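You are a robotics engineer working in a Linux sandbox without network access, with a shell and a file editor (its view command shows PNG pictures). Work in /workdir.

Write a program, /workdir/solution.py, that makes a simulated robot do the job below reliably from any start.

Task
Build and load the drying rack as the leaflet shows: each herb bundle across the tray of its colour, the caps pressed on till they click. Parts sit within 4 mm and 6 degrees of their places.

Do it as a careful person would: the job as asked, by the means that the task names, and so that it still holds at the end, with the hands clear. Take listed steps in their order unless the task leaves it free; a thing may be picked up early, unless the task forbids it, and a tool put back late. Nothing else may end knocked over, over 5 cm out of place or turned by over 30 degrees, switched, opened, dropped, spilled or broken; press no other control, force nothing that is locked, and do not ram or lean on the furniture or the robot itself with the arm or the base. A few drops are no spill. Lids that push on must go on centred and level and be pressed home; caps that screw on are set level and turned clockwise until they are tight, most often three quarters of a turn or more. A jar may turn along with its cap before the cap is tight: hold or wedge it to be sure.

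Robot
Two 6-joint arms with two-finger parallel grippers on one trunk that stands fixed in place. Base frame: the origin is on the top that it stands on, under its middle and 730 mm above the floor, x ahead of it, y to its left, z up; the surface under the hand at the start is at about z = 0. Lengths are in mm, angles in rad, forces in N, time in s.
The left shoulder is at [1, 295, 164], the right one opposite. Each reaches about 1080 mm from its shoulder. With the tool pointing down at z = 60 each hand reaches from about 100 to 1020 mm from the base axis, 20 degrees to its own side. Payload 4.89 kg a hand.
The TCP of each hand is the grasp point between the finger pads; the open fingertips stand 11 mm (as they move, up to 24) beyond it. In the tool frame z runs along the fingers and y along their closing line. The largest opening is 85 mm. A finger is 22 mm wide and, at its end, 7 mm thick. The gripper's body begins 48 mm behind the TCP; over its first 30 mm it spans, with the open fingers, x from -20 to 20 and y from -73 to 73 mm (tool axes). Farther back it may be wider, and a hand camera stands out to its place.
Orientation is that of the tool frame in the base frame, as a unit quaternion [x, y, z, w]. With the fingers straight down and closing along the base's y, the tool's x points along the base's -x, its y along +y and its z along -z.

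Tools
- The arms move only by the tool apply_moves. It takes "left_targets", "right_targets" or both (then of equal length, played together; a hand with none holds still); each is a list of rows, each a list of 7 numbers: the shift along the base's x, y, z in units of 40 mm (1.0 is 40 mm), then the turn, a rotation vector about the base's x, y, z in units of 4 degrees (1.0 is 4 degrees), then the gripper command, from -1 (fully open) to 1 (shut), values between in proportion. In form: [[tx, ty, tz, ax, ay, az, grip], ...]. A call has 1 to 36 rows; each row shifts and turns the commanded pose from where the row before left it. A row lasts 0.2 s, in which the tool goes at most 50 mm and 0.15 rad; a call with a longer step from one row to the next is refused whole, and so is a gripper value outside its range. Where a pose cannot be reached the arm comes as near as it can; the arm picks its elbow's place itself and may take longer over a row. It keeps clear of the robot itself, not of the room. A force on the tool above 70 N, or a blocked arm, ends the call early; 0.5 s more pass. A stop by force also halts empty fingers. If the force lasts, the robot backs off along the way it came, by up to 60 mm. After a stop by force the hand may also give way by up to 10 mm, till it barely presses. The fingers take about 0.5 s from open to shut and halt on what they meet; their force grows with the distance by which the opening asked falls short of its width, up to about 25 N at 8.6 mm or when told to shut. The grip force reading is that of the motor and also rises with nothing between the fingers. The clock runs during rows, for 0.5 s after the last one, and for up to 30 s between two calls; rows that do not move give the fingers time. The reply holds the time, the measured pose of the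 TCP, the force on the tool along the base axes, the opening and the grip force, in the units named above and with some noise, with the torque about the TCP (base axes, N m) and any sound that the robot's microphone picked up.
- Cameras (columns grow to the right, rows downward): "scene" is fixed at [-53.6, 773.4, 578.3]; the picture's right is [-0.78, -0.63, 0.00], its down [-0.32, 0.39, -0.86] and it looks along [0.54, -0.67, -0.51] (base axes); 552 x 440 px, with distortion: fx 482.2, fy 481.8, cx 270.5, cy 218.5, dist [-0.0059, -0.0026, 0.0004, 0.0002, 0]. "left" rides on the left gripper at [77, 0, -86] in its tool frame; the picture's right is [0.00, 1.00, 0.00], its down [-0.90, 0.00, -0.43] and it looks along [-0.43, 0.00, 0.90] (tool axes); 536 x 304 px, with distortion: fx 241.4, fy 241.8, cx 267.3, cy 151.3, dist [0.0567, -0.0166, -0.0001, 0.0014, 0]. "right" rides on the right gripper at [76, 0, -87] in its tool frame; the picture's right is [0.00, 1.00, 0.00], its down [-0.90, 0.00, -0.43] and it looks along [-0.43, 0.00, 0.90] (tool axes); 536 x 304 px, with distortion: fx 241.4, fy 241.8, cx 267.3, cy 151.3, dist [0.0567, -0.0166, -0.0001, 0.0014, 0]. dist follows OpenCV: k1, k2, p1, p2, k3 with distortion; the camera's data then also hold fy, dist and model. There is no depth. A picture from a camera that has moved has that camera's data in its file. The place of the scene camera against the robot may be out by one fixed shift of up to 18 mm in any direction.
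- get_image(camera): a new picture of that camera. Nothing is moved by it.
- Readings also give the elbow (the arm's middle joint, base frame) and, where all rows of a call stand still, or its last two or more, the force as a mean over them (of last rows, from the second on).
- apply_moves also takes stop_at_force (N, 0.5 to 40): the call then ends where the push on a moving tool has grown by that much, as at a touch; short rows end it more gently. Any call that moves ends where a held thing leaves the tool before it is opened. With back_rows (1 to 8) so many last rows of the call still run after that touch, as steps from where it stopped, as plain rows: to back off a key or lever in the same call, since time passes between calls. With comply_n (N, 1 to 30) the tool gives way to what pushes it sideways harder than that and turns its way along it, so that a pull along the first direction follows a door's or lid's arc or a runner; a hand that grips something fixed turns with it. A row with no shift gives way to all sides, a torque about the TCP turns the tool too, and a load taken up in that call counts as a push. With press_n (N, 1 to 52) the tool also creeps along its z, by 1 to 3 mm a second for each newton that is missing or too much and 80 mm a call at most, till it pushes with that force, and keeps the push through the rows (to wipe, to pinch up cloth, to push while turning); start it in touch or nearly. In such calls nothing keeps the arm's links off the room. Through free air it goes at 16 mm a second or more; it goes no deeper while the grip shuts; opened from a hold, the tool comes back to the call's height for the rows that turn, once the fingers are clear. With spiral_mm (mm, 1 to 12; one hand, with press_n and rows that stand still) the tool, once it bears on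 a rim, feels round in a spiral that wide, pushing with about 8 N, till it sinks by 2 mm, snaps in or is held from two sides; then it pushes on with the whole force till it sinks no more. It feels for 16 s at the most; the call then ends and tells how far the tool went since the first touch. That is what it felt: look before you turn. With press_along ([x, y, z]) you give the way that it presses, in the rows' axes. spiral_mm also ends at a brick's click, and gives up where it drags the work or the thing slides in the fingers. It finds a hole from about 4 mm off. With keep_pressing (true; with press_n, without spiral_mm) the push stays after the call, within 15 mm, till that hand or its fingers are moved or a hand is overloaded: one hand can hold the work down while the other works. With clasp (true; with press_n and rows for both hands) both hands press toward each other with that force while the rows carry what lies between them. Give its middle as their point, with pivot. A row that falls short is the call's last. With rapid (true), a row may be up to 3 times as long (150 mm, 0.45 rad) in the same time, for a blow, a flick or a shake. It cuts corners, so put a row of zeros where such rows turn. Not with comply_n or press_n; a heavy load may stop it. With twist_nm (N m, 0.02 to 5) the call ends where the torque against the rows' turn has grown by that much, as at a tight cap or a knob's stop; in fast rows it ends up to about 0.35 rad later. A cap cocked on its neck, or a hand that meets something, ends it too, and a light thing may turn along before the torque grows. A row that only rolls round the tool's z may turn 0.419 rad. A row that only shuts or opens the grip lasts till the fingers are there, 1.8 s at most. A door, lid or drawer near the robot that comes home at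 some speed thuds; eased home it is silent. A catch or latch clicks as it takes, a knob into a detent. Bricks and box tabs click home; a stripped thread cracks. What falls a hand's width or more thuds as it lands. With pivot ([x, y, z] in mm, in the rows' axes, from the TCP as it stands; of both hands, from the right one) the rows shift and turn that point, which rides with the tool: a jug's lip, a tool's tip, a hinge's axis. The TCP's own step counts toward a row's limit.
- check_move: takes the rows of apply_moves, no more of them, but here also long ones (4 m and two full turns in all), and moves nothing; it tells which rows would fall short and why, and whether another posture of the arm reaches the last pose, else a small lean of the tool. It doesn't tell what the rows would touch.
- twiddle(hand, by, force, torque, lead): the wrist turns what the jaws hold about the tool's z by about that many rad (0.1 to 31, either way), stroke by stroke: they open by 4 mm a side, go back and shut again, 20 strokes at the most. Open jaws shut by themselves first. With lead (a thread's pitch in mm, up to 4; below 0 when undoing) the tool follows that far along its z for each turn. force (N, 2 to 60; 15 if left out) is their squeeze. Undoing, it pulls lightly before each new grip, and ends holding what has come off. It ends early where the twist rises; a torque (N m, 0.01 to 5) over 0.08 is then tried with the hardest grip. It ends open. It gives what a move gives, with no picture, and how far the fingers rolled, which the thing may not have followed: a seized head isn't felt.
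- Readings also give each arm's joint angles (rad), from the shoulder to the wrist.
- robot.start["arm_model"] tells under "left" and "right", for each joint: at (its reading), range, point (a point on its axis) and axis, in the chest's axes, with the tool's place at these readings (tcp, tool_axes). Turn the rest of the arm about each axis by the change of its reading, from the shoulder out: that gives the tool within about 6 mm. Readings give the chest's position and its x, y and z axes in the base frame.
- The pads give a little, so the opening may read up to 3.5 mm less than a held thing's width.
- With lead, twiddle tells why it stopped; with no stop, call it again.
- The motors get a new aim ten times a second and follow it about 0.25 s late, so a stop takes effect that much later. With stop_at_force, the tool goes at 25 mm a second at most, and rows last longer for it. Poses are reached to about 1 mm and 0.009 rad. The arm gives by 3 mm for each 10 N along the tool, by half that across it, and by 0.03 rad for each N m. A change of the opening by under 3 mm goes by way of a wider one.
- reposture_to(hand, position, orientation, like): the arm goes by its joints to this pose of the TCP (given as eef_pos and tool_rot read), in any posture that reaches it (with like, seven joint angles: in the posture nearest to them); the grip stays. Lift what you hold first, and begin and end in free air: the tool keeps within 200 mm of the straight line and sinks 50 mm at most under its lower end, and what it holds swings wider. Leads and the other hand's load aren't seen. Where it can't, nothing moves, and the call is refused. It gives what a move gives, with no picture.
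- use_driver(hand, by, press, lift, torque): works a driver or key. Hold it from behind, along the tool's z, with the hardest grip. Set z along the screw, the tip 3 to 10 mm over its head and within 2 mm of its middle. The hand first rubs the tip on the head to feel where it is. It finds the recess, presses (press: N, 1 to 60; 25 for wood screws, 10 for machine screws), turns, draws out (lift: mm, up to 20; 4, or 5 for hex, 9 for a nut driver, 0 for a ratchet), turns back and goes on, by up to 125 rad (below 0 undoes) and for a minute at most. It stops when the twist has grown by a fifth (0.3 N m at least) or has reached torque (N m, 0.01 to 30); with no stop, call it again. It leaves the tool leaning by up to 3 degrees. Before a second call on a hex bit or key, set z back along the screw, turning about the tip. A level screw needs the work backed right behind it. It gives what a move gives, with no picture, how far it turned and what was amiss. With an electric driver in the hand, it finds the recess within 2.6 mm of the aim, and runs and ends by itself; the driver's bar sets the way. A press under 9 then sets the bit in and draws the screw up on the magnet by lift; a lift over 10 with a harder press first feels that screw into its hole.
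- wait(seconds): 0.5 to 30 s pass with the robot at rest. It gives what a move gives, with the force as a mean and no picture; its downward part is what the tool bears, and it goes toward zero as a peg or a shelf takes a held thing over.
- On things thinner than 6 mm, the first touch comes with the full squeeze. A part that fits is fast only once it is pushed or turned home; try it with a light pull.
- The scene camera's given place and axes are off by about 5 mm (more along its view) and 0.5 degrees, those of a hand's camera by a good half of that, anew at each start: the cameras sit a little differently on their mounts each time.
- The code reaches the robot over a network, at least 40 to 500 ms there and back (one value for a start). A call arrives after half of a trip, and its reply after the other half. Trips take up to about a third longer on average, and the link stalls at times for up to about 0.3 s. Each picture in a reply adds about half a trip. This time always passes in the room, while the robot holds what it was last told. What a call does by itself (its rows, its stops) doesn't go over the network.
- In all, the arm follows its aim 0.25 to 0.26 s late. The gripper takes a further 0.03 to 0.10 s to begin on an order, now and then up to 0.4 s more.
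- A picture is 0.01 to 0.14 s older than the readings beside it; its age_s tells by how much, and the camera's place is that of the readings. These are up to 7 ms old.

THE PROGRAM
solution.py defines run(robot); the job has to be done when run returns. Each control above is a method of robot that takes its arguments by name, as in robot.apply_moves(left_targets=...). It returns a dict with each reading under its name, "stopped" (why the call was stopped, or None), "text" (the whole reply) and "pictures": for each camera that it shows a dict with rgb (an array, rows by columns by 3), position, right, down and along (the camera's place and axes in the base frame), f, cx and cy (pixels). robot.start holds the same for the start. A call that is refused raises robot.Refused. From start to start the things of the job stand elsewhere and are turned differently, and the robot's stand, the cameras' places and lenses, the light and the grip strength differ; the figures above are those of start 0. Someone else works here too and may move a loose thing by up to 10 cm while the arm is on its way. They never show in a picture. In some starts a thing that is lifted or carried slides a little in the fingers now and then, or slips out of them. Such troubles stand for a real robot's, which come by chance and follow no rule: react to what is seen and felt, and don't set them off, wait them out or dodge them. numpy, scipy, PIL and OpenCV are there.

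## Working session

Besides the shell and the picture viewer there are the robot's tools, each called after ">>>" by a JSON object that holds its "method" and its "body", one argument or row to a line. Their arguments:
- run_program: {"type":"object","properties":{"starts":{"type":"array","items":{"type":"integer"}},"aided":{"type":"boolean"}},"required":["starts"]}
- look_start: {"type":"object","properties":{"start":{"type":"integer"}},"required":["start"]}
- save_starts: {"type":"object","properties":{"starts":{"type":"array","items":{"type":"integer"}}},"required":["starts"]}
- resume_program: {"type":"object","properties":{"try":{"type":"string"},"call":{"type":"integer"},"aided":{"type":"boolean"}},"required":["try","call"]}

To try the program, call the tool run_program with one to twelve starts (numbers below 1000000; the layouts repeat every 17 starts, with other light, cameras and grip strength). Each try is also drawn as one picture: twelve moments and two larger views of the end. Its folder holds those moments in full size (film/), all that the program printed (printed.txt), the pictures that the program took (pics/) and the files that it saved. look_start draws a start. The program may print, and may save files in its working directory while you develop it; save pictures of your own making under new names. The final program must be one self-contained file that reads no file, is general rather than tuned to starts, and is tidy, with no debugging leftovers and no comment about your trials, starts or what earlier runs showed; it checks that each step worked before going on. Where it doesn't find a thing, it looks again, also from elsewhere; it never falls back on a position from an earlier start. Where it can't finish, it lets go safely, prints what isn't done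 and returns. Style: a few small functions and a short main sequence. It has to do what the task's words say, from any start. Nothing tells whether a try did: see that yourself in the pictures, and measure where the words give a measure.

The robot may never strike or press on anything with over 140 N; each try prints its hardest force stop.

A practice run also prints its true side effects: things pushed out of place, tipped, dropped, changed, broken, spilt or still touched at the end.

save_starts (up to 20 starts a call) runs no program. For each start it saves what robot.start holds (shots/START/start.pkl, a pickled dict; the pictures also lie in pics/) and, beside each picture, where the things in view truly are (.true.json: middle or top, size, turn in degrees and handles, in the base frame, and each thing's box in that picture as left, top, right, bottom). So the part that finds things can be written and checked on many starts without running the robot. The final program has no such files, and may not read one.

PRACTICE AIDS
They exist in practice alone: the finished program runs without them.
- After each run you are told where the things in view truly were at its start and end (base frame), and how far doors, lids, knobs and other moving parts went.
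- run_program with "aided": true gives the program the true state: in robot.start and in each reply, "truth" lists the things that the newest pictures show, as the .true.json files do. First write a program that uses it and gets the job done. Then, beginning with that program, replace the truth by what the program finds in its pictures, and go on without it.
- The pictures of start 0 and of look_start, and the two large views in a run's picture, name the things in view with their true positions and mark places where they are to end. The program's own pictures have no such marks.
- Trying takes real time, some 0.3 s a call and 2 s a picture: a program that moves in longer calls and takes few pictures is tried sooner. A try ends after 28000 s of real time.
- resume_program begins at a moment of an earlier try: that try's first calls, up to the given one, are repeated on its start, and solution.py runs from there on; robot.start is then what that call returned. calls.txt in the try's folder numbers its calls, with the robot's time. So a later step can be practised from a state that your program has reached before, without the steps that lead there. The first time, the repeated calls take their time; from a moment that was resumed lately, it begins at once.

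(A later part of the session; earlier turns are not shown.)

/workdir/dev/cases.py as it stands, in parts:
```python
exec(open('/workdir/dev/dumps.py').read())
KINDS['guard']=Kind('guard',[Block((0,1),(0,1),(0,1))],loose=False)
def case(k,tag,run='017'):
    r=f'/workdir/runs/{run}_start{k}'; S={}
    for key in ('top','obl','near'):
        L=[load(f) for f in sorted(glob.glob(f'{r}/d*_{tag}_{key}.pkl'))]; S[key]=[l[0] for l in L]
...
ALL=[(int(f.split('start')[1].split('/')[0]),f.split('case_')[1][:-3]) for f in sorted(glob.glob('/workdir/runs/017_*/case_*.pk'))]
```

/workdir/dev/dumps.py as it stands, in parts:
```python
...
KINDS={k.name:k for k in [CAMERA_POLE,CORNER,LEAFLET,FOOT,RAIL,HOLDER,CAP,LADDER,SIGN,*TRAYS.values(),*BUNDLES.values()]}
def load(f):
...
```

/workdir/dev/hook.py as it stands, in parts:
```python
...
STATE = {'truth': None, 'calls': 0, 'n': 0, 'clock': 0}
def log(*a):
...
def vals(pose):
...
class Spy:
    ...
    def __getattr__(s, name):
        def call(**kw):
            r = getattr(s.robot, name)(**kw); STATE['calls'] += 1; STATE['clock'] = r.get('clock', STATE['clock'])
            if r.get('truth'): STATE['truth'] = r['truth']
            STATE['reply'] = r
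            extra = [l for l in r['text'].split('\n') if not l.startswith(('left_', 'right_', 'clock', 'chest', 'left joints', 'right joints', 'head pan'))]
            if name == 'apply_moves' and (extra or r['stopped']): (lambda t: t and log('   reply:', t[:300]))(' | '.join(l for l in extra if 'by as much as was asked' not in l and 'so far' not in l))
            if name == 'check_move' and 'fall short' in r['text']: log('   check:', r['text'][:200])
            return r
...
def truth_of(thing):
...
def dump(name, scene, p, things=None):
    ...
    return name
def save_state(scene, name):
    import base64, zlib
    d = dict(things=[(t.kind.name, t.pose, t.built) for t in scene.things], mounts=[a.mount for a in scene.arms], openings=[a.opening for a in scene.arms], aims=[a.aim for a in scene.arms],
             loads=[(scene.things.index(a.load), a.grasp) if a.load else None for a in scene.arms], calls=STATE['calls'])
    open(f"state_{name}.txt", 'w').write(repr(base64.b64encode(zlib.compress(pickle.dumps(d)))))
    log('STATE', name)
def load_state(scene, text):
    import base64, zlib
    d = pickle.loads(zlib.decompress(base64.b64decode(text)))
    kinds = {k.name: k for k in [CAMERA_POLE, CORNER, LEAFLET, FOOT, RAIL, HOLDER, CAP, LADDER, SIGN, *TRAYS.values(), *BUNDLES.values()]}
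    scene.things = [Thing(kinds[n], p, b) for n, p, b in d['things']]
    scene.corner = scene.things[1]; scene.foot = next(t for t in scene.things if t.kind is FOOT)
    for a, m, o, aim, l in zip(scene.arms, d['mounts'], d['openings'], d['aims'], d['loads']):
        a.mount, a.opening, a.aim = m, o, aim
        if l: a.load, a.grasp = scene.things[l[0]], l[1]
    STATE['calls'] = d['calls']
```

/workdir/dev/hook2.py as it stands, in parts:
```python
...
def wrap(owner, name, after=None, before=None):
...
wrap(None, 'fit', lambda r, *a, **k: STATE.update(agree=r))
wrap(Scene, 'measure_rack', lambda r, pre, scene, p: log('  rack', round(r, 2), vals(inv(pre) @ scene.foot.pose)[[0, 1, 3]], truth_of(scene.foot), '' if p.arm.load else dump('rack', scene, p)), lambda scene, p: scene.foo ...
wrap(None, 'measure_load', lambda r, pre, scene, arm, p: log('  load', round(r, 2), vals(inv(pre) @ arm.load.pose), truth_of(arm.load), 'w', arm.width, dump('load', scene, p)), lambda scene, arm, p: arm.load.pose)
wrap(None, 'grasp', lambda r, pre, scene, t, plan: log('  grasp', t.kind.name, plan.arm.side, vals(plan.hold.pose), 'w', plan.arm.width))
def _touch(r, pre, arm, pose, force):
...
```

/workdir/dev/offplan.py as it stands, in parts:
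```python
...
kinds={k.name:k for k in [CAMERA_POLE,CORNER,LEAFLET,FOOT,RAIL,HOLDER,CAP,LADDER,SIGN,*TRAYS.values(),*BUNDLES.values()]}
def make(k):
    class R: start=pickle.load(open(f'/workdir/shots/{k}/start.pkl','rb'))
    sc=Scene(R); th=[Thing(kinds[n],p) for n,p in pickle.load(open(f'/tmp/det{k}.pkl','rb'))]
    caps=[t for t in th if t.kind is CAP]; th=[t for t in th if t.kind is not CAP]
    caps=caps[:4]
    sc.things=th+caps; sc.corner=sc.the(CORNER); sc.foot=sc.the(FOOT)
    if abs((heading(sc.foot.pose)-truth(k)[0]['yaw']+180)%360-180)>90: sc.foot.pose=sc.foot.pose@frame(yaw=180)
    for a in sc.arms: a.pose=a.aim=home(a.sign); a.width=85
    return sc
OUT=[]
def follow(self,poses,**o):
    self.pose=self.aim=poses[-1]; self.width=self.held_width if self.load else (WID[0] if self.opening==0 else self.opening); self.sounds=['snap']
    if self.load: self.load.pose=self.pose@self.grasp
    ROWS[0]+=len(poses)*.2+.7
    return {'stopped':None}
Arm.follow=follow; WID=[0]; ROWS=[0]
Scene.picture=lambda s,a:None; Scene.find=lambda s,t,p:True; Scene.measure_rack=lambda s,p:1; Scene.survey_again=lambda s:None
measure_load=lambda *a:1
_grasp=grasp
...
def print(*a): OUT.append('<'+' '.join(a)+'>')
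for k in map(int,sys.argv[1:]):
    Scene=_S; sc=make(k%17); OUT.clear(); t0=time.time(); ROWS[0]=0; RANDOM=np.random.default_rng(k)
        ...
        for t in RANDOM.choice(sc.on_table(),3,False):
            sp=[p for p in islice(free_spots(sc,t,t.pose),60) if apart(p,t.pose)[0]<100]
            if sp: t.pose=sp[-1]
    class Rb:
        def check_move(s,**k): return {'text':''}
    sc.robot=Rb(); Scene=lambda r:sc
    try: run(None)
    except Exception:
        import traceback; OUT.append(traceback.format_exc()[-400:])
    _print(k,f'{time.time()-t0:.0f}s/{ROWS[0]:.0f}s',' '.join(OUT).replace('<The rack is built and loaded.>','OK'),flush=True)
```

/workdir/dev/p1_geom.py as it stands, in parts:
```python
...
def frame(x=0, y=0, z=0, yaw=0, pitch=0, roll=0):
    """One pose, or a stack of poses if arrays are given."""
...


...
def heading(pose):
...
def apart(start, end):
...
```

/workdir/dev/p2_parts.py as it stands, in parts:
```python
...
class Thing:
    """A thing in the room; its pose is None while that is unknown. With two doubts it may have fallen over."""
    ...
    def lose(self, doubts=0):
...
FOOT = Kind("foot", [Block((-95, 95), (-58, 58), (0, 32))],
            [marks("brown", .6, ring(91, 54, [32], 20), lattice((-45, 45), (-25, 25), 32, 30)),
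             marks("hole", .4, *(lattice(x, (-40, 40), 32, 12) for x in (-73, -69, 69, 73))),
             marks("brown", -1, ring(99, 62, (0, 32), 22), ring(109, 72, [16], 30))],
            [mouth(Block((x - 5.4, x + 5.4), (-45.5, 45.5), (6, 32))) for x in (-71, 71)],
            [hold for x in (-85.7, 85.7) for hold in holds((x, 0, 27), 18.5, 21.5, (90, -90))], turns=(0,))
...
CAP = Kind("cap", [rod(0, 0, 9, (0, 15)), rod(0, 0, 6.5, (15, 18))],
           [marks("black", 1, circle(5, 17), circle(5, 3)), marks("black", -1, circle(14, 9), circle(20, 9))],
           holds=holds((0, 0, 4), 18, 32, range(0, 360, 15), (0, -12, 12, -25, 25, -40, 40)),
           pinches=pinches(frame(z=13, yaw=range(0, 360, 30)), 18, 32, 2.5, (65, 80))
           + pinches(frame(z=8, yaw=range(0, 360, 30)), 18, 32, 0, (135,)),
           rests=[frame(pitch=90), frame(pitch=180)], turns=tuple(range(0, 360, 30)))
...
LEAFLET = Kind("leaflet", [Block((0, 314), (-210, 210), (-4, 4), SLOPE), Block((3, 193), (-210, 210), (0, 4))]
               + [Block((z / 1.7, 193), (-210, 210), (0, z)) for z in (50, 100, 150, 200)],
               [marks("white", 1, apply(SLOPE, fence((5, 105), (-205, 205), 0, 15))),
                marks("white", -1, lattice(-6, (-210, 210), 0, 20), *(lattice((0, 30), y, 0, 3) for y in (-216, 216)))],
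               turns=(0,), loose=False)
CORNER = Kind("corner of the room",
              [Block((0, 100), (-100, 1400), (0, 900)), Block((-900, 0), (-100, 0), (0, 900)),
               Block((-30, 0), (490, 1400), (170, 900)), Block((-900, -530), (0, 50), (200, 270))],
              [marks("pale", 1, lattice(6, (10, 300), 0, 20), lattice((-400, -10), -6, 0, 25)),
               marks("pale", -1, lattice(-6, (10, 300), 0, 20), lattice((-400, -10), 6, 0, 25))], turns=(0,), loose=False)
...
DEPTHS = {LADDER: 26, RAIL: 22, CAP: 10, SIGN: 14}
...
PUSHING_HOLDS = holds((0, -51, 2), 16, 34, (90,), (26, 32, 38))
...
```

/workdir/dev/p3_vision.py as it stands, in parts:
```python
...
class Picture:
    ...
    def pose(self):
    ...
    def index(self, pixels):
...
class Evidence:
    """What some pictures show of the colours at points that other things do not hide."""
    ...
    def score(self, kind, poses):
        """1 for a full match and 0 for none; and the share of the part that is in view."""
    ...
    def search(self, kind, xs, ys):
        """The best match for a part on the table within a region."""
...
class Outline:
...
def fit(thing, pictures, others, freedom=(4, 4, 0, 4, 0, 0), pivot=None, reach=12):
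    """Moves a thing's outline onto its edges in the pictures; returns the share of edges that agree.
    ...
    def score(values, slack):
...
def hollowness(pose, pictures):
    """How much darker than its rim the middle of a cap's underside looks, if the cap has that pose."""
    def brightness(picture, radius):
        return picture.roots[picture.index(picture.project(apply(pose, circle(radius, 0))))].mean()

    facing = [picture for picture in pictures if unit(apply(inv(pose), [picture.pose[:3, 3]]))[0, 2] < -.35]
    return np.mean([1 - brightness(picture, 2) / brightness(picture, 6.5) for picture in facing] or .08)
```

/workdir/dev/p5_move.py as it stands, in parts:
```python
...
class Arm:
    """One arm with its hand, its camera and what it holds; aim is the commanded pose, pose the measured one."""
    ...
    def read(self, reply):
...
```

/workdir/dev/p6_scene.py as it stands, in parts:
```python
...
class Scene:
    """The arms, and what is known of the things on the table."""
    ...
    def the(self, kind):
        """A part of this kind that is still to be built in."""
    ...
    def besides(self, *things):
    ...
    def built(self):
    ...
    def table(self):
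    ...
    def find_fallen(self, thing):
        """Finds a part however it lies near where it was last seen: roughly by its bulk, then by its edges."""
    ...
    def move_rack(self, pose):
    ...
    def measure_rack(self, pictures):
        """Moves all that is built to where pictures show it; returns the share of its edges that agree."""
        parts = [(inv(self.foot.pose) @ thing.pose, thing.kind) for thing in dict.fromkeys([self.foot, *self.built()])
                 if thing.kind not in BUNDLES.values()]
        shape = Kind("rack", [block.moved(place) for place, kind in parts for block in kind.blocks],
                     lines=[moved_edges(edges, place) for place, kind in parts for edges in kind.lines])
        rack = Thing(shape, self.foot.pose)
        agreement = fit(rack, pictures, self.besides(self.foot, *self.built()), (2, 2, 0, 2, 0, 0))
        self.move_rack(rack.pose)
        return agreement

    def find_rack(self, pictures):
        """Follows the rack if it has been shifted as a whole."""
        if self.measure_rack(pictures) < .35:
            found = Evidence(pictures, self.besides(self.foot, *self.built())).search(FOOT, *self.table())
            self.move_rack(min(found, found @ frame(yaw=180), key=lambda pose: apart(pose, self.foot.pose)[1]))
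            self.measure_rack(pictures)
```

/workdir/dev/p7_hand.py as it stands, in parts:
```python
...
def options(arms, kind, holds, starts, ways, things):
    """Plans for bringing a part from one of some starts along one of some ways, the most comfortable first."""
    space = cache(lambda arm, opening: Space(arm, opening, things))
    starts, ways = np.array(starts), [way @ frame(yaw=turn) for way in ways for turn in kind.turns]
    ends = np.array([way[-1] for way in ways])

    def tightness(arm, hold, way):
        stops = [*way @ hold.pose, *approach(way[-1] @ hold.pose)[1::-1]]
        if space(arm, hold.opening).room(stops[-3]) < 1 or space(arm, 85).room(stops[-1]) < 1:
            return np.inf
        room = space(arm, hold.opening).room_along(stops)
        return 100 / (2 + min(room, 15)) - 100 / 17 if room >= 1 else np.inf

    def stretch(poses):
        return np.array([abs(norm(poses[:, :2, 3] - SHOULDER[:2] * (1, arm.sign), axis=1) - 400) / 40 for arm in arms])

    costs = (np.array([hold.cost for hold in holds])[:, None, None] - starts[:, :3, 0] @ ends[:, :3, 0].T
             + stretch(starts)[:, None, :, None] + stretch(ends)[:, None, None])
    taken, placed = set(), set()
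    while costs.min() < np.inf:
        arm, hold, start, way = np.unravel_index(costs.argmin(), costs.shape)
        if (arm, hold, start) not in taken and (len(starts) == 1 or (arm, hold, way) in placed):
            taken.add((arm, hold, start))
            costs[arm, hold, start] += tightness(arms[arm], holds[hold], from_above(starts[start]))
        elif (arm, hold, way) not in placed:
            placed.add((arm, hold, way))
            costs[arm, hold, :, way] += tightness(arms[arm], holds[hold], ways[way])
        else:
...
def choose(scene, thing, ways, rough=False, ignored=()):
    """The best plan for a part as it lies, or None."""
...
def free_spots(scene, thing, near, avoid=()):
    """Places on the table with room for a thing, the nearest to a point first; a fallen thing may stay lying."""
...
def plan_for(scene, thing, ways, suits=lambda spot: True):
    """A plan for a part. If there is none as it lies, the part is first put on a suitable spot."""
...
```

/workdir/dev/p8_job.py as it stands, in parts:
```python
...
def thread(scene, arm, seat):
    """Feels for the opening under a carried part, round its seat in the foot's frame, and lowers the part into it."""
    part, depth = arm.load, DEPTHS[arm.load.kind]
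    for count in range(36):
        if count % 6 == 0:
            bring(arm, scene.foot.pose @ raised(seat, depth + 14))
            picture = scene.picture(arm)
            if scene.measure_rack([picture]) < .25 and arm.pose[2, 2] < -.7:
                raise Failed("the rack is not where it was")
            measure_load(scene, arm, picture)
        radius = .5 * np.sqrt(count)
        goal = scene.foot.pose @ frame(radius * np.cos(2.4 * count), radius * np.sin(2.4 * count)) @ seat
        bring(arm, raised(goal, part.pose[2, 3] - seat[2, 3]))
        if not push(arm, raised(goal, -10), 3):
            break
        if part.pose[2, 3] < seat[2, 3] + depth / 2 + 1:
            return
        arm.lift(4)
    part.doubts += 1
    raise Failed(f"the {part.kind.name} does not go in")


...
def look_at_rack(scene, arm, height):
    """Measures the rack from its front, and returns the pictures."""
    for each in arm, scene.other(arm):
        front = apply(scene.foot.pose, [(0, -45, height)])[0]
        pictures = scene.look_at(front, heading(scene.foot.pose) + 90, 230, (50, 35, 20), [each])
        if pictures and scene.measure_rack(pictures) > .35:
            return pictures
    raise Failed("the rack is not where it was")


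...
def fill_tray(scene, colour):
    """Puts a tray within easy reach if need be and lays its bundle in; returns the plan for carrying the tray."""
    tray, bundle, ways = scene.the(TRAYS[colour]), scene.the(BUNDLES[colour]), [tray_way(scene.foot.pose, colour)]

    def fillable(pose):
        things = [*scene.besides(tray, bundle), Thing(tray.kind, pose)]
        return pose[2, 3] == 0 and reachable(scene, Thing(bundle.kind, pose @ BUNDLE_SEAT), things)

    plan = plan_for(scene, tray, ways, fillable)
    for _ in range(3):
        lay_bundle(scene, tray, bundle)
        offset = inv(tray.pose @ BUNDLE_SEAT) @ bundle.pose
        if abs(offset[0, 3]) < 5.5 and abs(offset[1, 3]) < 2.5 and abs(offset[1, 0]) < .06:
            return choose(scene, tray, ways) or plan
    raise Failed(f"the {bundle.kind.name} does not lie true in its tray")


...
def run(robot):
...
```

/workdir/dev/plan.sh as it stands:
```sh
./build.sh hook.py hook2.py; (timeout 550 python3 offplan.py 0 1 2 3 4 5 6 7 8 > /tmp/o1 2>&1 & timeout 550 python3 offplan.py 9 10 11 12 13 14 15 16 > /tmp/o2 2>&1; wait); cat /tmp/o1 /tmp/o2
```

```bash
cd /workdir/dev; grep -h "  rack " ../runs/01[45]*/log.txt | awk '{print $4}' | sort -n | awk '{a[NR]=$1} END{print NR, a[1],a[2],a[3],a[5],a[10],a[20],a[int(NR/2)]}'; python3 - <<'E'
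def sub(f, a, b):
    s=open(f).read(); assert s.count(a)>=1, (f,a); open(f,'w').write(s.replace(a,b,1))
sub('p8_job.py','return pose[2, 3] == 0 and reachable','flat = pose[2, 3] < 1 and pose[2, 2] > .9999\n        return flat and reachable')
sub('p7_hand.py','starts, ways = np.array(starts),','starts, ways = np.reshape(starts, (-1, 4, 4)),')
sub('p7_hand.py','costs.min() < np.inf','costs.min(initial=np.inf) < np.inf')
# hooks
s=open('hook.py').read()
s=s.replace("things=[(t.kind.name, t.pose, t.built) for t in scene.things], mounts=","things=[(t.kind.name, t.pose, t.built, t.last_seen, t.doubts) for t in scene.things], mounts=")
s=s.replace("[Thing(kinds[n], p, b) for n, p, b in d['things']]","[Thing(kinds[n], *r) for n, *r in d['things']]").replace("scene.corner = scene.things[1];","scene.corner, scene.leaflet = scene.things[1:3];")
s=s.replace("""    return f"err {mid - u['centre']} yaw {(heading(thing.pose) - u['yaw'] + per / 2) % per - per / 2:.1f} truetilt {u['tilt']}\"""","""    return f"err {mid - u['centre']} yaw {(heading(thing.pose) - u['yaw'] + per / 2) % per - per / 2:.1f} tilt {np.degrees(np.arccos(min(thing.pose[2, 2], 1))):.0f}/{u['tilt']}\"""")
s=s.replace("log('   check:', r['text'][:200])","log('   check:', r['text'][:130])")
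open('hook.py','w').write(s)
s=open('hook2.py').read()
s=s.replace("""lambda r, pre, scene, p: log('  rack', round(r, 2), vals(inv(pre) @ scene.foot.pose)[[0, 1, 3]], truth_of(scene.foot), '' if p.arm.load else dump('rack', scene, p))""","""lambda r, pre, scene, p: log('  rack', round(STATE['agree'], 2), vals(inv(pre) @ scene.foot.pose)[[0, 1, 3]], truth_of(scene.foot), '' if p[0].arm.load else dump('rack', scene, p[0]))""")
s=s.replace("log('  load', round(r, 2),","log('  load', round(STATE['agree'], 2),")
s=s.replace("""wrap(None, 'grasp', lambda r, pre, scene, t, plan: log('  grasp', t.kind.name, plan.arm.side, vals(plan.hold.pose), 'w', plan.arm.width))""","""wrap(None, 'close_on', lambda r, pre, arm, t, hold: log('  grasp', t.kind.name, arm.side, vals(hold.pose), 'w', arm.width))
def _fallen(r, pre, scene, t):
    log('  FALLEN', t.kind.name, r, '' if t.pose is None else f"{vals(t.pose)} {truth_of(t)} agree {STATE['agree']:.2f}", [(u['name'], u['centre'], u['tilt']) for u in STATE['truth'] or [] if u['tilt'] > 4 and 'leaflet' not in u['name']])
    for p in STATE.pop('round', []): dump('fallen', scene, p)
wrap(Scene, 'find_fallen', _fallen)
wrap(Scene, 'look_round', lambda r, *a: STATE.update(round=r))
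wrap(None, 'press_home', lambda r, pre, scene, arm, part: log('  pressed', part.kind.name, arm.sounds))""")
open('hook2.py','w').write(s)
s=open('offplan.py').read()
s=s.replace("sc.corner=sc.the(CORNER);","sc.corner=sc.the(CORNER); sc.leaflet=sc.the(LEAFLET);")
s=s.replace("self.width=self.held_width if self.load else (WID[0] if self.opening==0 else self.opening)","self.width=self.hold.width if self.load or self.opening==0 else self.opening")
s=s.replace("    return {'stopped':None}","    return {'stopped':'stop_at_force' in o and self.load is not None and self.load.kind in DEPTHS}")
s=s.replace("measure_load=lambda *a:1","measure_load=lambda *a:1; press_home=lambda *a:1; fit=lambda *a:1; Arm.read0=Arm.read")
s=s.replace("free_spots(sc,t,t.pose)","free_spots(sc,t,t.middle)")
s=s.replace("for k in map(int,sys.argv[1:]):","""_close=close_on
def close_on(arm,t,h):
    if h in PUSHING_HOLDS: OUT.append('p'+arm.side[0].upper()+str(PUSHING_HOLDS.index(h)))
    _close(arm,t,h)
for k in map(int,sys.argv[1:]) if __name__=='__main__' else []:""")
open('offplan.py','w').write(s)
E
ls /tmp/det*.pkl | wc -l; bash plan.sh 2>&1 | cut -c1-420
```

```text
221 0.4 0.43 0.43 0.44 0.45 0.47 0.59
17
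1772 ../solution.py
0 0s/0s Traceback (most recent call last):
  File "/workdir/dev/offplan.py", line 51, in <module>
    try: run(None)
         ~~~^^^^^^
  File "<string>", line 1651, in run
  File "<string>", line 1637, in build
AttributeError: 'function' object has no attribute 'survey'

1 0s/0s Traceback (most recent call last):
  File "/workdir/dev/offplan.py", line 51, in <module>
    try: run(None)
         ~~~^^^^^^
  File "<string>", line 1651, in run
  File "<string>", line 1637, in build
AttributeError: 'function' object has no attribute 'survey'

2 0s/0s Traceback (most recent call last):
  File "/workdir/dev/offplan.py", line 51, in <module>
    try: run(None)
         ~~~^^^^^^
  File "<string>", line 1651, in run
  File "<string>", line 1637, in build
AttributeError: 'function' object has no attribute 'survey'

3 0s/0s Traceback (most recent call last):
  File "/workdir/dev/offplan.py", line 51, in <module>
    try: run(None)
         ~~~^^^^^^
  File "<string>", line 1651, in run
  File "<string>", line 1637, in build
AttributeError: 'function' object has no attribute 'survey'

4 0s/0s Traceback (most recent call last):
  File "/workdir/dev/offplan.py", line 51, in <module>
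    try: run(None)
         ~~~^^^^^^
  File "<string>", line 1651, in run
  File "<string>", line 1637, in build
AttributeError: 'function' object has no attribute 'survey'

5 0s/0s Traceback (most recent call last):
  File "/workdir/dev/offplan.py", line 51, in <module>
    try: run(None)
         ~~~^^^^^^
  File "<string>", line 1651, in run
  File "<string>", line 1637, in build
AttributeError: 'function' object has no attribute 'survey'

6 0s/0s Traceback (most recent call last):
  File "/workdir/dev/offplan.py", line 51, in <module>
    try: run(None)
         ~~~^^^^^^
  File "<string>", line 1651, in run
  File "<string>", line 1637, in build
AttributeError: 'function' object has no attribute 'survey'

7 0s/0s Traceback (most recent call last):
  File "/workdir/dev/offplan.py", line 51, in <module>
    try: run(None)
         ~~~^^^^^^
  File "<string>", line 1651, in run
  File "<string>", line 1637, in build
AttributeError: 'function' object has no attribute 'survey'

8 0s/0s Traceback (most recent call last):
  File "/workdir/dev/offplan.py", line 51, in <module>
    try: run(None)
         ~~~^^^^^^
  File "<string>", line 1651, in run
  File "<string>", line 1637, in build
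AttributeError: 'function' object has no attribute 'survey'

9 0s/0s Traceback (most recent call last):
  File "/workdir/dev/offplan.py", line 51, in <module>
    try: run(None)
         ~~~^^^^^^
  File "<string>", line 1651, in run
  File "<string>", line 1637, in build
AttributeError: 'function' object has no attribute 'survey'

10 0s/0s Traceback (most recent call last):
  File "/workdir/dev/offplan.py", line 51, in <module>
    try: run(None)
         ~~~^^^^^^
  File "<string>", line 1651, in run
  File "<string>", line 1637, in build
AttributeError: 'function' object has no attribute 'survey'

11 0s/0s Traceback (most recent call last):
  File "/workdir/dev/offplan.py", line 51, in <module>
    try: run(None)
         ~~~^^^^^^
  File "<string>", line 1651, in run
  File "<string>", line 1637, in build
AttributeError: 'function' object has no attribute 'survey'

12 0s/0s Traceback (most recent call last):
  File "/workdir/dev/offplan.py", line 51, in <module>
    try: run(None)
         ~~~^^^^^^
  File "<string>", line 1651, in run
  File "<string>", line 1637, in build
AttributeError: 'function' object has no attribute 'survey'

13 0s/0s Traceback (most recent call last):
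  File "/workdir/dev/offplan.py", line 51, in <module>
    try: run(None)
         ~~~^^^^^^
  File "<string>", line 1651, in run
  File "<string>", line 1637, in build
AttributeError: 'function' object has no attribute 'survey'

14 0s/0s Traceback (most recent call last):
  File "/workdir/dev/offplan.py", line 51, in <module>
    try: run(None)
         ~~~^^^^^^
  File "<string>", line 1651, in run
  File "<string>", line 1637, in build
AttributeError: 'function' object has no attribute 'survey'

15 0s/0s Traceback (most recent call last):
  File "/workdir/dev/offplan.py", line 51, in <module>
    try: run(None)
         ~~~^^^^^^
  File "<string>", line 1651, in run
  File "<string>", line 1637, in build
AttributeError: 'function' object has no attribute 'survey'

16 0s/0s Traceback (most recent call last):
  File "/workdir/dev/offplan.py", line 51, in <module>
    try: run(None)
         ~~~^^^^^^
  File "<string>", line 1651, in run
  File "<string>", line 1637, in build
AttributeError: 'function' object has no attribute 'survey'
```

```bash
cd /workdir/dev; python3 - <<'E'
def sub(f, a, b):
    s=open(f).read(); assert s.count(a)>=1, (f,a); open(f,'w').write(s.replace(a,b,1))
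sub('offplan.py','Scene=lambda r:sc','Scene=lambda r:sc; Scene.survey=lambda s:None')
sub('offplan.py','''    class Rb:
''','''    class Rb:
        Refused=KeyboardInterrupt
''')
sub('offplan.py','run(None)','run(sc.robot)')
sub('offplan.py','traceback.format_exc()[-400:]',"traceback.format_exc()[-200:].replace('\\n','|')")
f='p6_scene.py'
sub(f,'''pictures show it; returns the share of its edges that agree."""''','''pictures show it, and tells whether they do."""''')
sub(f,'''        agreement = fit(rack, pictures, self.besides(self.foot, *self.built()), (2, 2, 0, 2, 0, 0))
        self.move_rack(rack.pose)
        return agreement
''','''        seen = fit(rack, pictures, self.besides(self.foot, *self.built()), (2, 2, 0, 2, 0, 0)) > .33
        if seen:
            self.move_rack(rack.pose)
        return seen
''')
sub(f,'''        if self.measure_rack(pictures) < .35:
            found = Evidence(pictures, self.besides(self.foot, *self.built())).search(FOOT, *self.table())
            self.move_rack(min(found, found @ frame(yaw=180), key=lambda pose: apart(pose, self.foot.pose)[1]))
            self.measure_rack(pictures)
''','''        if not self.measure_rack(pictures):
            before = self.foot.pose
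            found = Evidence(pictures, self.besides(self.foot, *self.built())).search(FOOT, *self.table())
            self.move_rack(min(found, found @ frame(yaw=180), key=lambda pose: apart(pose, before)[1]))
            if not self.measure_rack(pictures):
                self.move_rack(before)
''')
f='p8_job.py'
sub(f,'if scene.measure_rack([picture]) < .25 and','if not scene.measure_rack([picture]) and')
sub(f,'scene.measure_rack(pictures) > .35:','scene.measure_rack(pictures):')
E
bash plan.sh 2>&1 | cut -c1-330
```

```text
1775 ../solution.py
0 32s/764s capR9* fooR18[-28.  -1.]>-22 ladL21 ladL84 topL8 topL8 capR9 capR10 capR9 capR9 minR3 greR7 pR0 yelL10* chaR3 yelR7 pR0 redR11* rosR4 redR7 pR0 lavR4 purR7 pR0 sigL31 OK
1 29s/787s ladL21 ladR84 topL8 topL8 capR9 capR9 capR9 capL9 greR10* minR4 greR7 pR0 yelL10* chaR4 yelR7 pR0 redR11* rosR3 redR7 pR0 purR10* lavR4 purR7 pR0 sigL31 OK
2 29s/796s ladL21 ladL75 topL8 topL8 capR9 capR10 capR9 capR9 greL10* minR9* minL4 greL7 pL0 chaL3 yelL-1 pL0 rosR4 redR7 pR0 purL10* lavR3 purL7 pL0 sigL31 OK
3 30s/755s ladL20 ladL76 topL8 topL8 capR9 capR9 capR9 capR9 greR10* minR4 greR7 pR0 yelL12* chaR4 yelR7 pR0 redR11* rosR4 redR7 pR0 purL11* lavR4 purR7 pR0 sigL31 OK
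4 31s/792s ladL20 ladL73 topL9 topL8 capR9 capR9 capR10 capR10 greR10* minR3 greR7 pR0 yelL9* chaL4 yelL7 pL0 redR12* rosR4 redR7 pR0 purL10* lavR3 purL7 pL0 sigL31 OK
5 20s/741s ladL21 ladR37 topL8 topL8 capR9 capR9 capR9 capR11 greR10* minR4 greR7 pR0 chaR4 yelL7 pL0 redR10* rosR4 redR7 pR0 lavR4 purR7 pR0 sigL31 OK
6 29s/866s fooR31[-24. -13.]>5 ladR21 ladL31 topL8 topL8 capR9 capR9 capR9 capR10 greR10* minR4 greR7 pR0 chaR10* chaL4 yelR7 (route 30 1s) pR0 redR11* rosR4 redR7 pR0 purL10* lavR3 purR7 pR0 sigL31 OK
7 47s/745s ladL20 ladL74 topL8 topL8 capR9 capR9 capL9 capR9 minR4 greR7 pR0 yelL10* chaL4 yelL7 pL0 redR11* rosR3 redR7 pR0 lavR10* lavL4 purL7 pL0 sigL31 OK
8 40s/868s ladL20 ladL84 topL8 topL8 capR9 capR10 capR9 capR9 greL10* minL4 greL7 pL0 yelL12* chaL4 yelL7 pL0 redR10* rosR7* rosR4 redR7 pR0 purL10* lavR4 purL7 pL0 sigL31 OK
9 21s/798s ladL21 ladR47 topL8 topL8 capR11 capR10 capR9 capR10 greR10* minR4 greR7 pR0 chaR10* chaL4 yelL7 pL0 redR10* rosR4 redR7 pR0 purR10* lavR4 purR7 pR0 sigL31 OK
10 27s/781s ladL21 ladL84 topL8 topL8 capR9 capR9 capR10 capL10 greR11* minR4 greR7 pR0 yelL11* chaR4 yelR7 pR0 redR9* rosR3 redR7 pR0 purL10* lavR3 purR7 pR0 sigL31 OK
11 18s/806s ladL21 ladL31 topL9 topL8 capR9 capR10 capR9 capR11 greR10* minR3 greR7 pR0 yelL10* chaR4 yelL7 pL0 redR11* rosR4 redR7 pR0 lavR10* lavL3 purL7 pL0 sigL31 OK
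12 31s/811s ladL20 ladL81 topL8 topL6* topL8 capR10 capR9 capR9 capR10 greL10* minR3 greL7 pL0 chaR10* chaL3 yelL7 pL0 redR11* rosR3 redR7 pR0 lavR10* lavL4 purL7 pL0 sigL31 OK
13 25s/845s ladL21 ladL32 topL8 topL8 capR11 capR9 capR9 capR10 greR10* minR9* minR4 greR7 pR0 chaR10* chaL4 yelL7 pL0 redR9* rosR4 redR7 pR0 lavR4 purL7 pL0 sigL31 OK
14 37s/878s capR3* ladL21 ladL31 topL8 topL8 capR9 capR9 capR9 capL10 greR10* minR6* minR3 greR7 pR0 chaR8* chaL4 yelL7 pL0 rosR4 redR7 pR0 purR10* lavR4 purR7 pR0 sigL31 OK
15 32s/869s fooR19[-15.  -6.]>180 ladR21 ladL32 topL8 topL8 capR11 capR9 capR9 capR9 greR10* minR4 greR7 pR0 yelL11* chaR3 yelL7 pL0 redR10* rosR3 redR7 pR0 purR10* lavR4 purR7 pR0 sigL31 OK
16 36s/779s fooR28[-21.  -7.]>16 ladL21 ladL15 topL8 topL8 capR9 capR9 capR9 capR10 minR4 greR7 pR0 yelL9* chaR4 yelR7 pR0 redR7* rosR3 redR7 pR0 purR10* lavR4 purR7 pR0 sigL31 OK
```

```bash
cd /workdir/dev; python3 - <<'E'
def sub(f, a, b):
    s=open(f).read(); assert s.count(a)>=1, (f,a); open(f,'w').write(s.replace(a,b,1))
f='p8_job.py'
sub(f,'    plan = plan_for(scene, tray, ways, fillable)\n','    plan_for(scene, tray, ways, fillable)\n')
sub(f,'return choose(scene, tray, ways) or plan','return plan_for(scene, tray, ways)')
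E
cat > t_fall2.py <<'E'
exec(open('/workdir/dev/cases.py').read())
for f in ('p5_move','p6_scene'): exec(open(f'/workdir/dev/{f}.py').read())
def tilt(p): return np.degrees(np.arccos(np.clip(p[2,2],-1,1)))
ims=[]
for k,tag in [c for c in ALL if any(a in f'{c[0]}{c[1]}' for a in sys.argv[1:])]:
    kind,last,u,S,th=case(k,tag); t0=time.time()
    if not u or not S['top']: continue
    for (k2,t2) in ALL:
        if k2==k and t2!=tag:
            kd,_,u2=pickle.load(open(f'/workdir/runs/017_start{k}/case_{t2}.pk','rb'))
            if u2 and not (tag=='ladder1' and t2=='ladder2') and norm(np.array(u2['centre'])-u['centre'])>20:
                th.append(Thing(KINDS[kd],frame(*u2['centre'],u2['yaw'],90*(t2=='ladder1'))@frame(*-KINDS[kd].middle)))
    sc=Scene.__new__(Scene); t=Thing(kind,last); t.lose(2); sc.things=th+[t]; G=[S['top'],S['obl'],[]]
    sc.look_at=lambda *a,**k: G.pop(0); sc.look_round=lambda *a: S['near']
    ok=sc.find_fallen(t)
    print(k,tag,'true tilt',u['tilt'],len(S['near']),f'{time.time()-t0:.0f}s',ok,*((t.middle-u['centre'],round(tilt(t.pose)),[round(hollowness(p,S['near']),2) for p in (t.pose,t.pose@frame(z=18,pitch=180))] if kind is CAP else '') if ok else ()),flush=True)
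E
(timeout 560 python3 t_fall2.py cap rail bundle > /tmp/o1 2>&1 & timeout 560 python3 t_fall2.py tray ladder sign > /tmp/o2 2>&1; wait); cat /tmp/o1 /tmp/o2 | cut -c1-200 | head -50
```

```text
11 bundle true tilt 0 3 2s True [-0.   0.4  0. ] 0 
11 cap3 true tilt 90 4 7s True [-0.9  0.8 -1.3] 180 [np.float32(0.1), np.float64(0.08)]
11 rail1 true tilt 0 4 4s True [-0.2  0.3  0. ] 0 
13 bundle true tilt 180 4 3s True [1.1 1.2 0. ] 0 
13 cap1 true tilt 0 2 6s True [ 1.2  1.1 -2.2] 0 [np.float64(0.08), np.float32(-0.0)]
13 rail1 true tilt 0 4 5s True [0.3 0.1 0. ] 0 
6 cap3 true tilt 88 4 6s True [ 2.7  1.6 -1.7] 0 [np.float64(0.08), np.float32(0.04)]
6 rail1 true tilt 0 4 5s True [ 0.3 -0.7  0. ] 0 
9 bundle true tilt 0 4 2s True [-0.3 -0.4  0. ] 0 
9 cap1 true tilt 88 3 6s True [-0.7 -2.9  0. ] 180 [np.float32(0.2), np.float64(0.08)]
9 cap2 true tilt 88 0 3s True [ 4.2 -1.7  0. ] 0 [np.float64(0.08), np.float64(0.08)]
9 cap3 true tilt 180 4 5s True [ 0.9 -1.2  0. ] 180 [np.float32(0.73), np.float64(0.08)]
9 rail1 true tilt 0 4 3s True [-0.  -0.1  0.8] 5 
11 ladder1 true tilt 15 4 11s True [ 0.3 -0.2  0.1] 15 
13 ladder1 true tilt 0 4 10s True [135.   34.9 -32.6] 152 
13 tray true tilt 0 4 6s True [0.2 0.3 0. ] 0 
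9 ladder1 true tilt 90 3 13s True [-0.1  0.5 -0.3] 90 
9 ladder2 true tilt 102 3 10s True [ 0.5 -1.3  0.1] 102 
9 tray true tilt 0 4 4s True [ 0.5 -0.7  0. ] 0 
```

```bash
cd /workdir/dev; sed -i 's/ for picture in facing\] or .08)/ for picture in facing] or .25)/' p3_vision.py; cat > /tmp/dbg.py <<'E'
src=open('/workdir/dev/t_fall2.py').read().replace("exec(open(f'/workdir/dev/{f}.py').read())","exec(open(f'/workdir/dev/{f}.py').read().replace('            thing.pose = trials[np','            DBG(trials,ratings,poses,merits,shares,Evidence(pictures, others).score(kind, poses)[0])\\n            thing.pose = trials[np'))")
def DBG(trials,ratings,poses,merits,shares,col):
    for T in (0,90,180):
        i=[j for j in range(len(poses)) if abs(tilt(poses[j])-T)<5]; j=[j for j,t in enumerate(trials) if abs(tilt(t[0].pose)-T)<5]
        print('   ',T,'merit %.2f share %.2f'%(merits[i].max(),shares[i].max()/shares.max()),len(j),'rating %.2f agree %.2f'%(max([ratings[a] for a in j] or [0]),max([ratings[a]-.3*trials[a][1] for a in j] or [0])))
exec(src)
E
python3 /tmp/dbg.py cap 2>&1 | cut -c1-170 | head -40
```

```text
    0 merit 1.32 share 0.85 24 rating 1.02 agree 0.64
    90 merit 1.30 share 1.00 5 rating 1.15 agree 0.76
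    180 merit 1.25 share 0.82 24 rating 1.10 agree 0.73
11 cap3 true tilt 90 4 3s True [-1.1  2.5  0. ] 90 [np.float32(0.1), np.float32(0.54)]
    0 merit 1.89 share 0.97 24 rating 1.42 agree 0.86
    90 merit 1.36 share 1.00 0 rating 0.00 agree 0.00
    180 merit 1.79 share 0.96 24 rating 1.45 agree 0.96
13 cap1 true tilt 0 2 2s True [ 1.2  1.1 -2.2] 0 [np.float64(0.25), np.float32(-0.01)]
    0 merit 1.48 share 0.86 17 rating 0.96 agree 0.55
    90 merit 1.63 share 1.00 9 rating 1.12 agree 0.63
    180 merit 1.53 share 0.83 18 rating 1.02 agree 0.58
6 cap3 true tilt 88 4 3s True [0.3 0.7 0. ] 90 [np.float32(0.48), np.float32(0.3)]
    0 merit 1.58 share 0.86 24 rating 1.12 agree 0.67
    90 merit 1.33 share 1.00 2 rating 0.99 agree 0.59
    180 merit 1.67 share 0.85 24 rating 1.26 agree 0.79
9 cap1 true tilt 88 3 3s True [ 0.6  0.4 -1.5] 0 [np.float64(0.25), np.float32(0.05)]
    0 merit 1.72 share 0.80 23 rating 1.12 agree 0.62
    90 merit 1.45 share 1.00 6 rating 1.19 agree 0.76
    180 merit 1.74 share 0.80 24 rating 1.27 agree 0.75
9 cap2 true tilt 88 0 2s True [ 4.  -1.7  0. ] 0 [np.float64(0.25), np.float64(0.25)]
    0 merit 0.99 share 0.88 24 rating 1.17 agree 0.88
    90 merit 1.09 share 1.00 24 rating 1.03 agree 0.74
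    180 merit 1.06 share 0.91 24 rating 1.27 agree 0.96
9 cap3 true tilt 180 4 3s False
```

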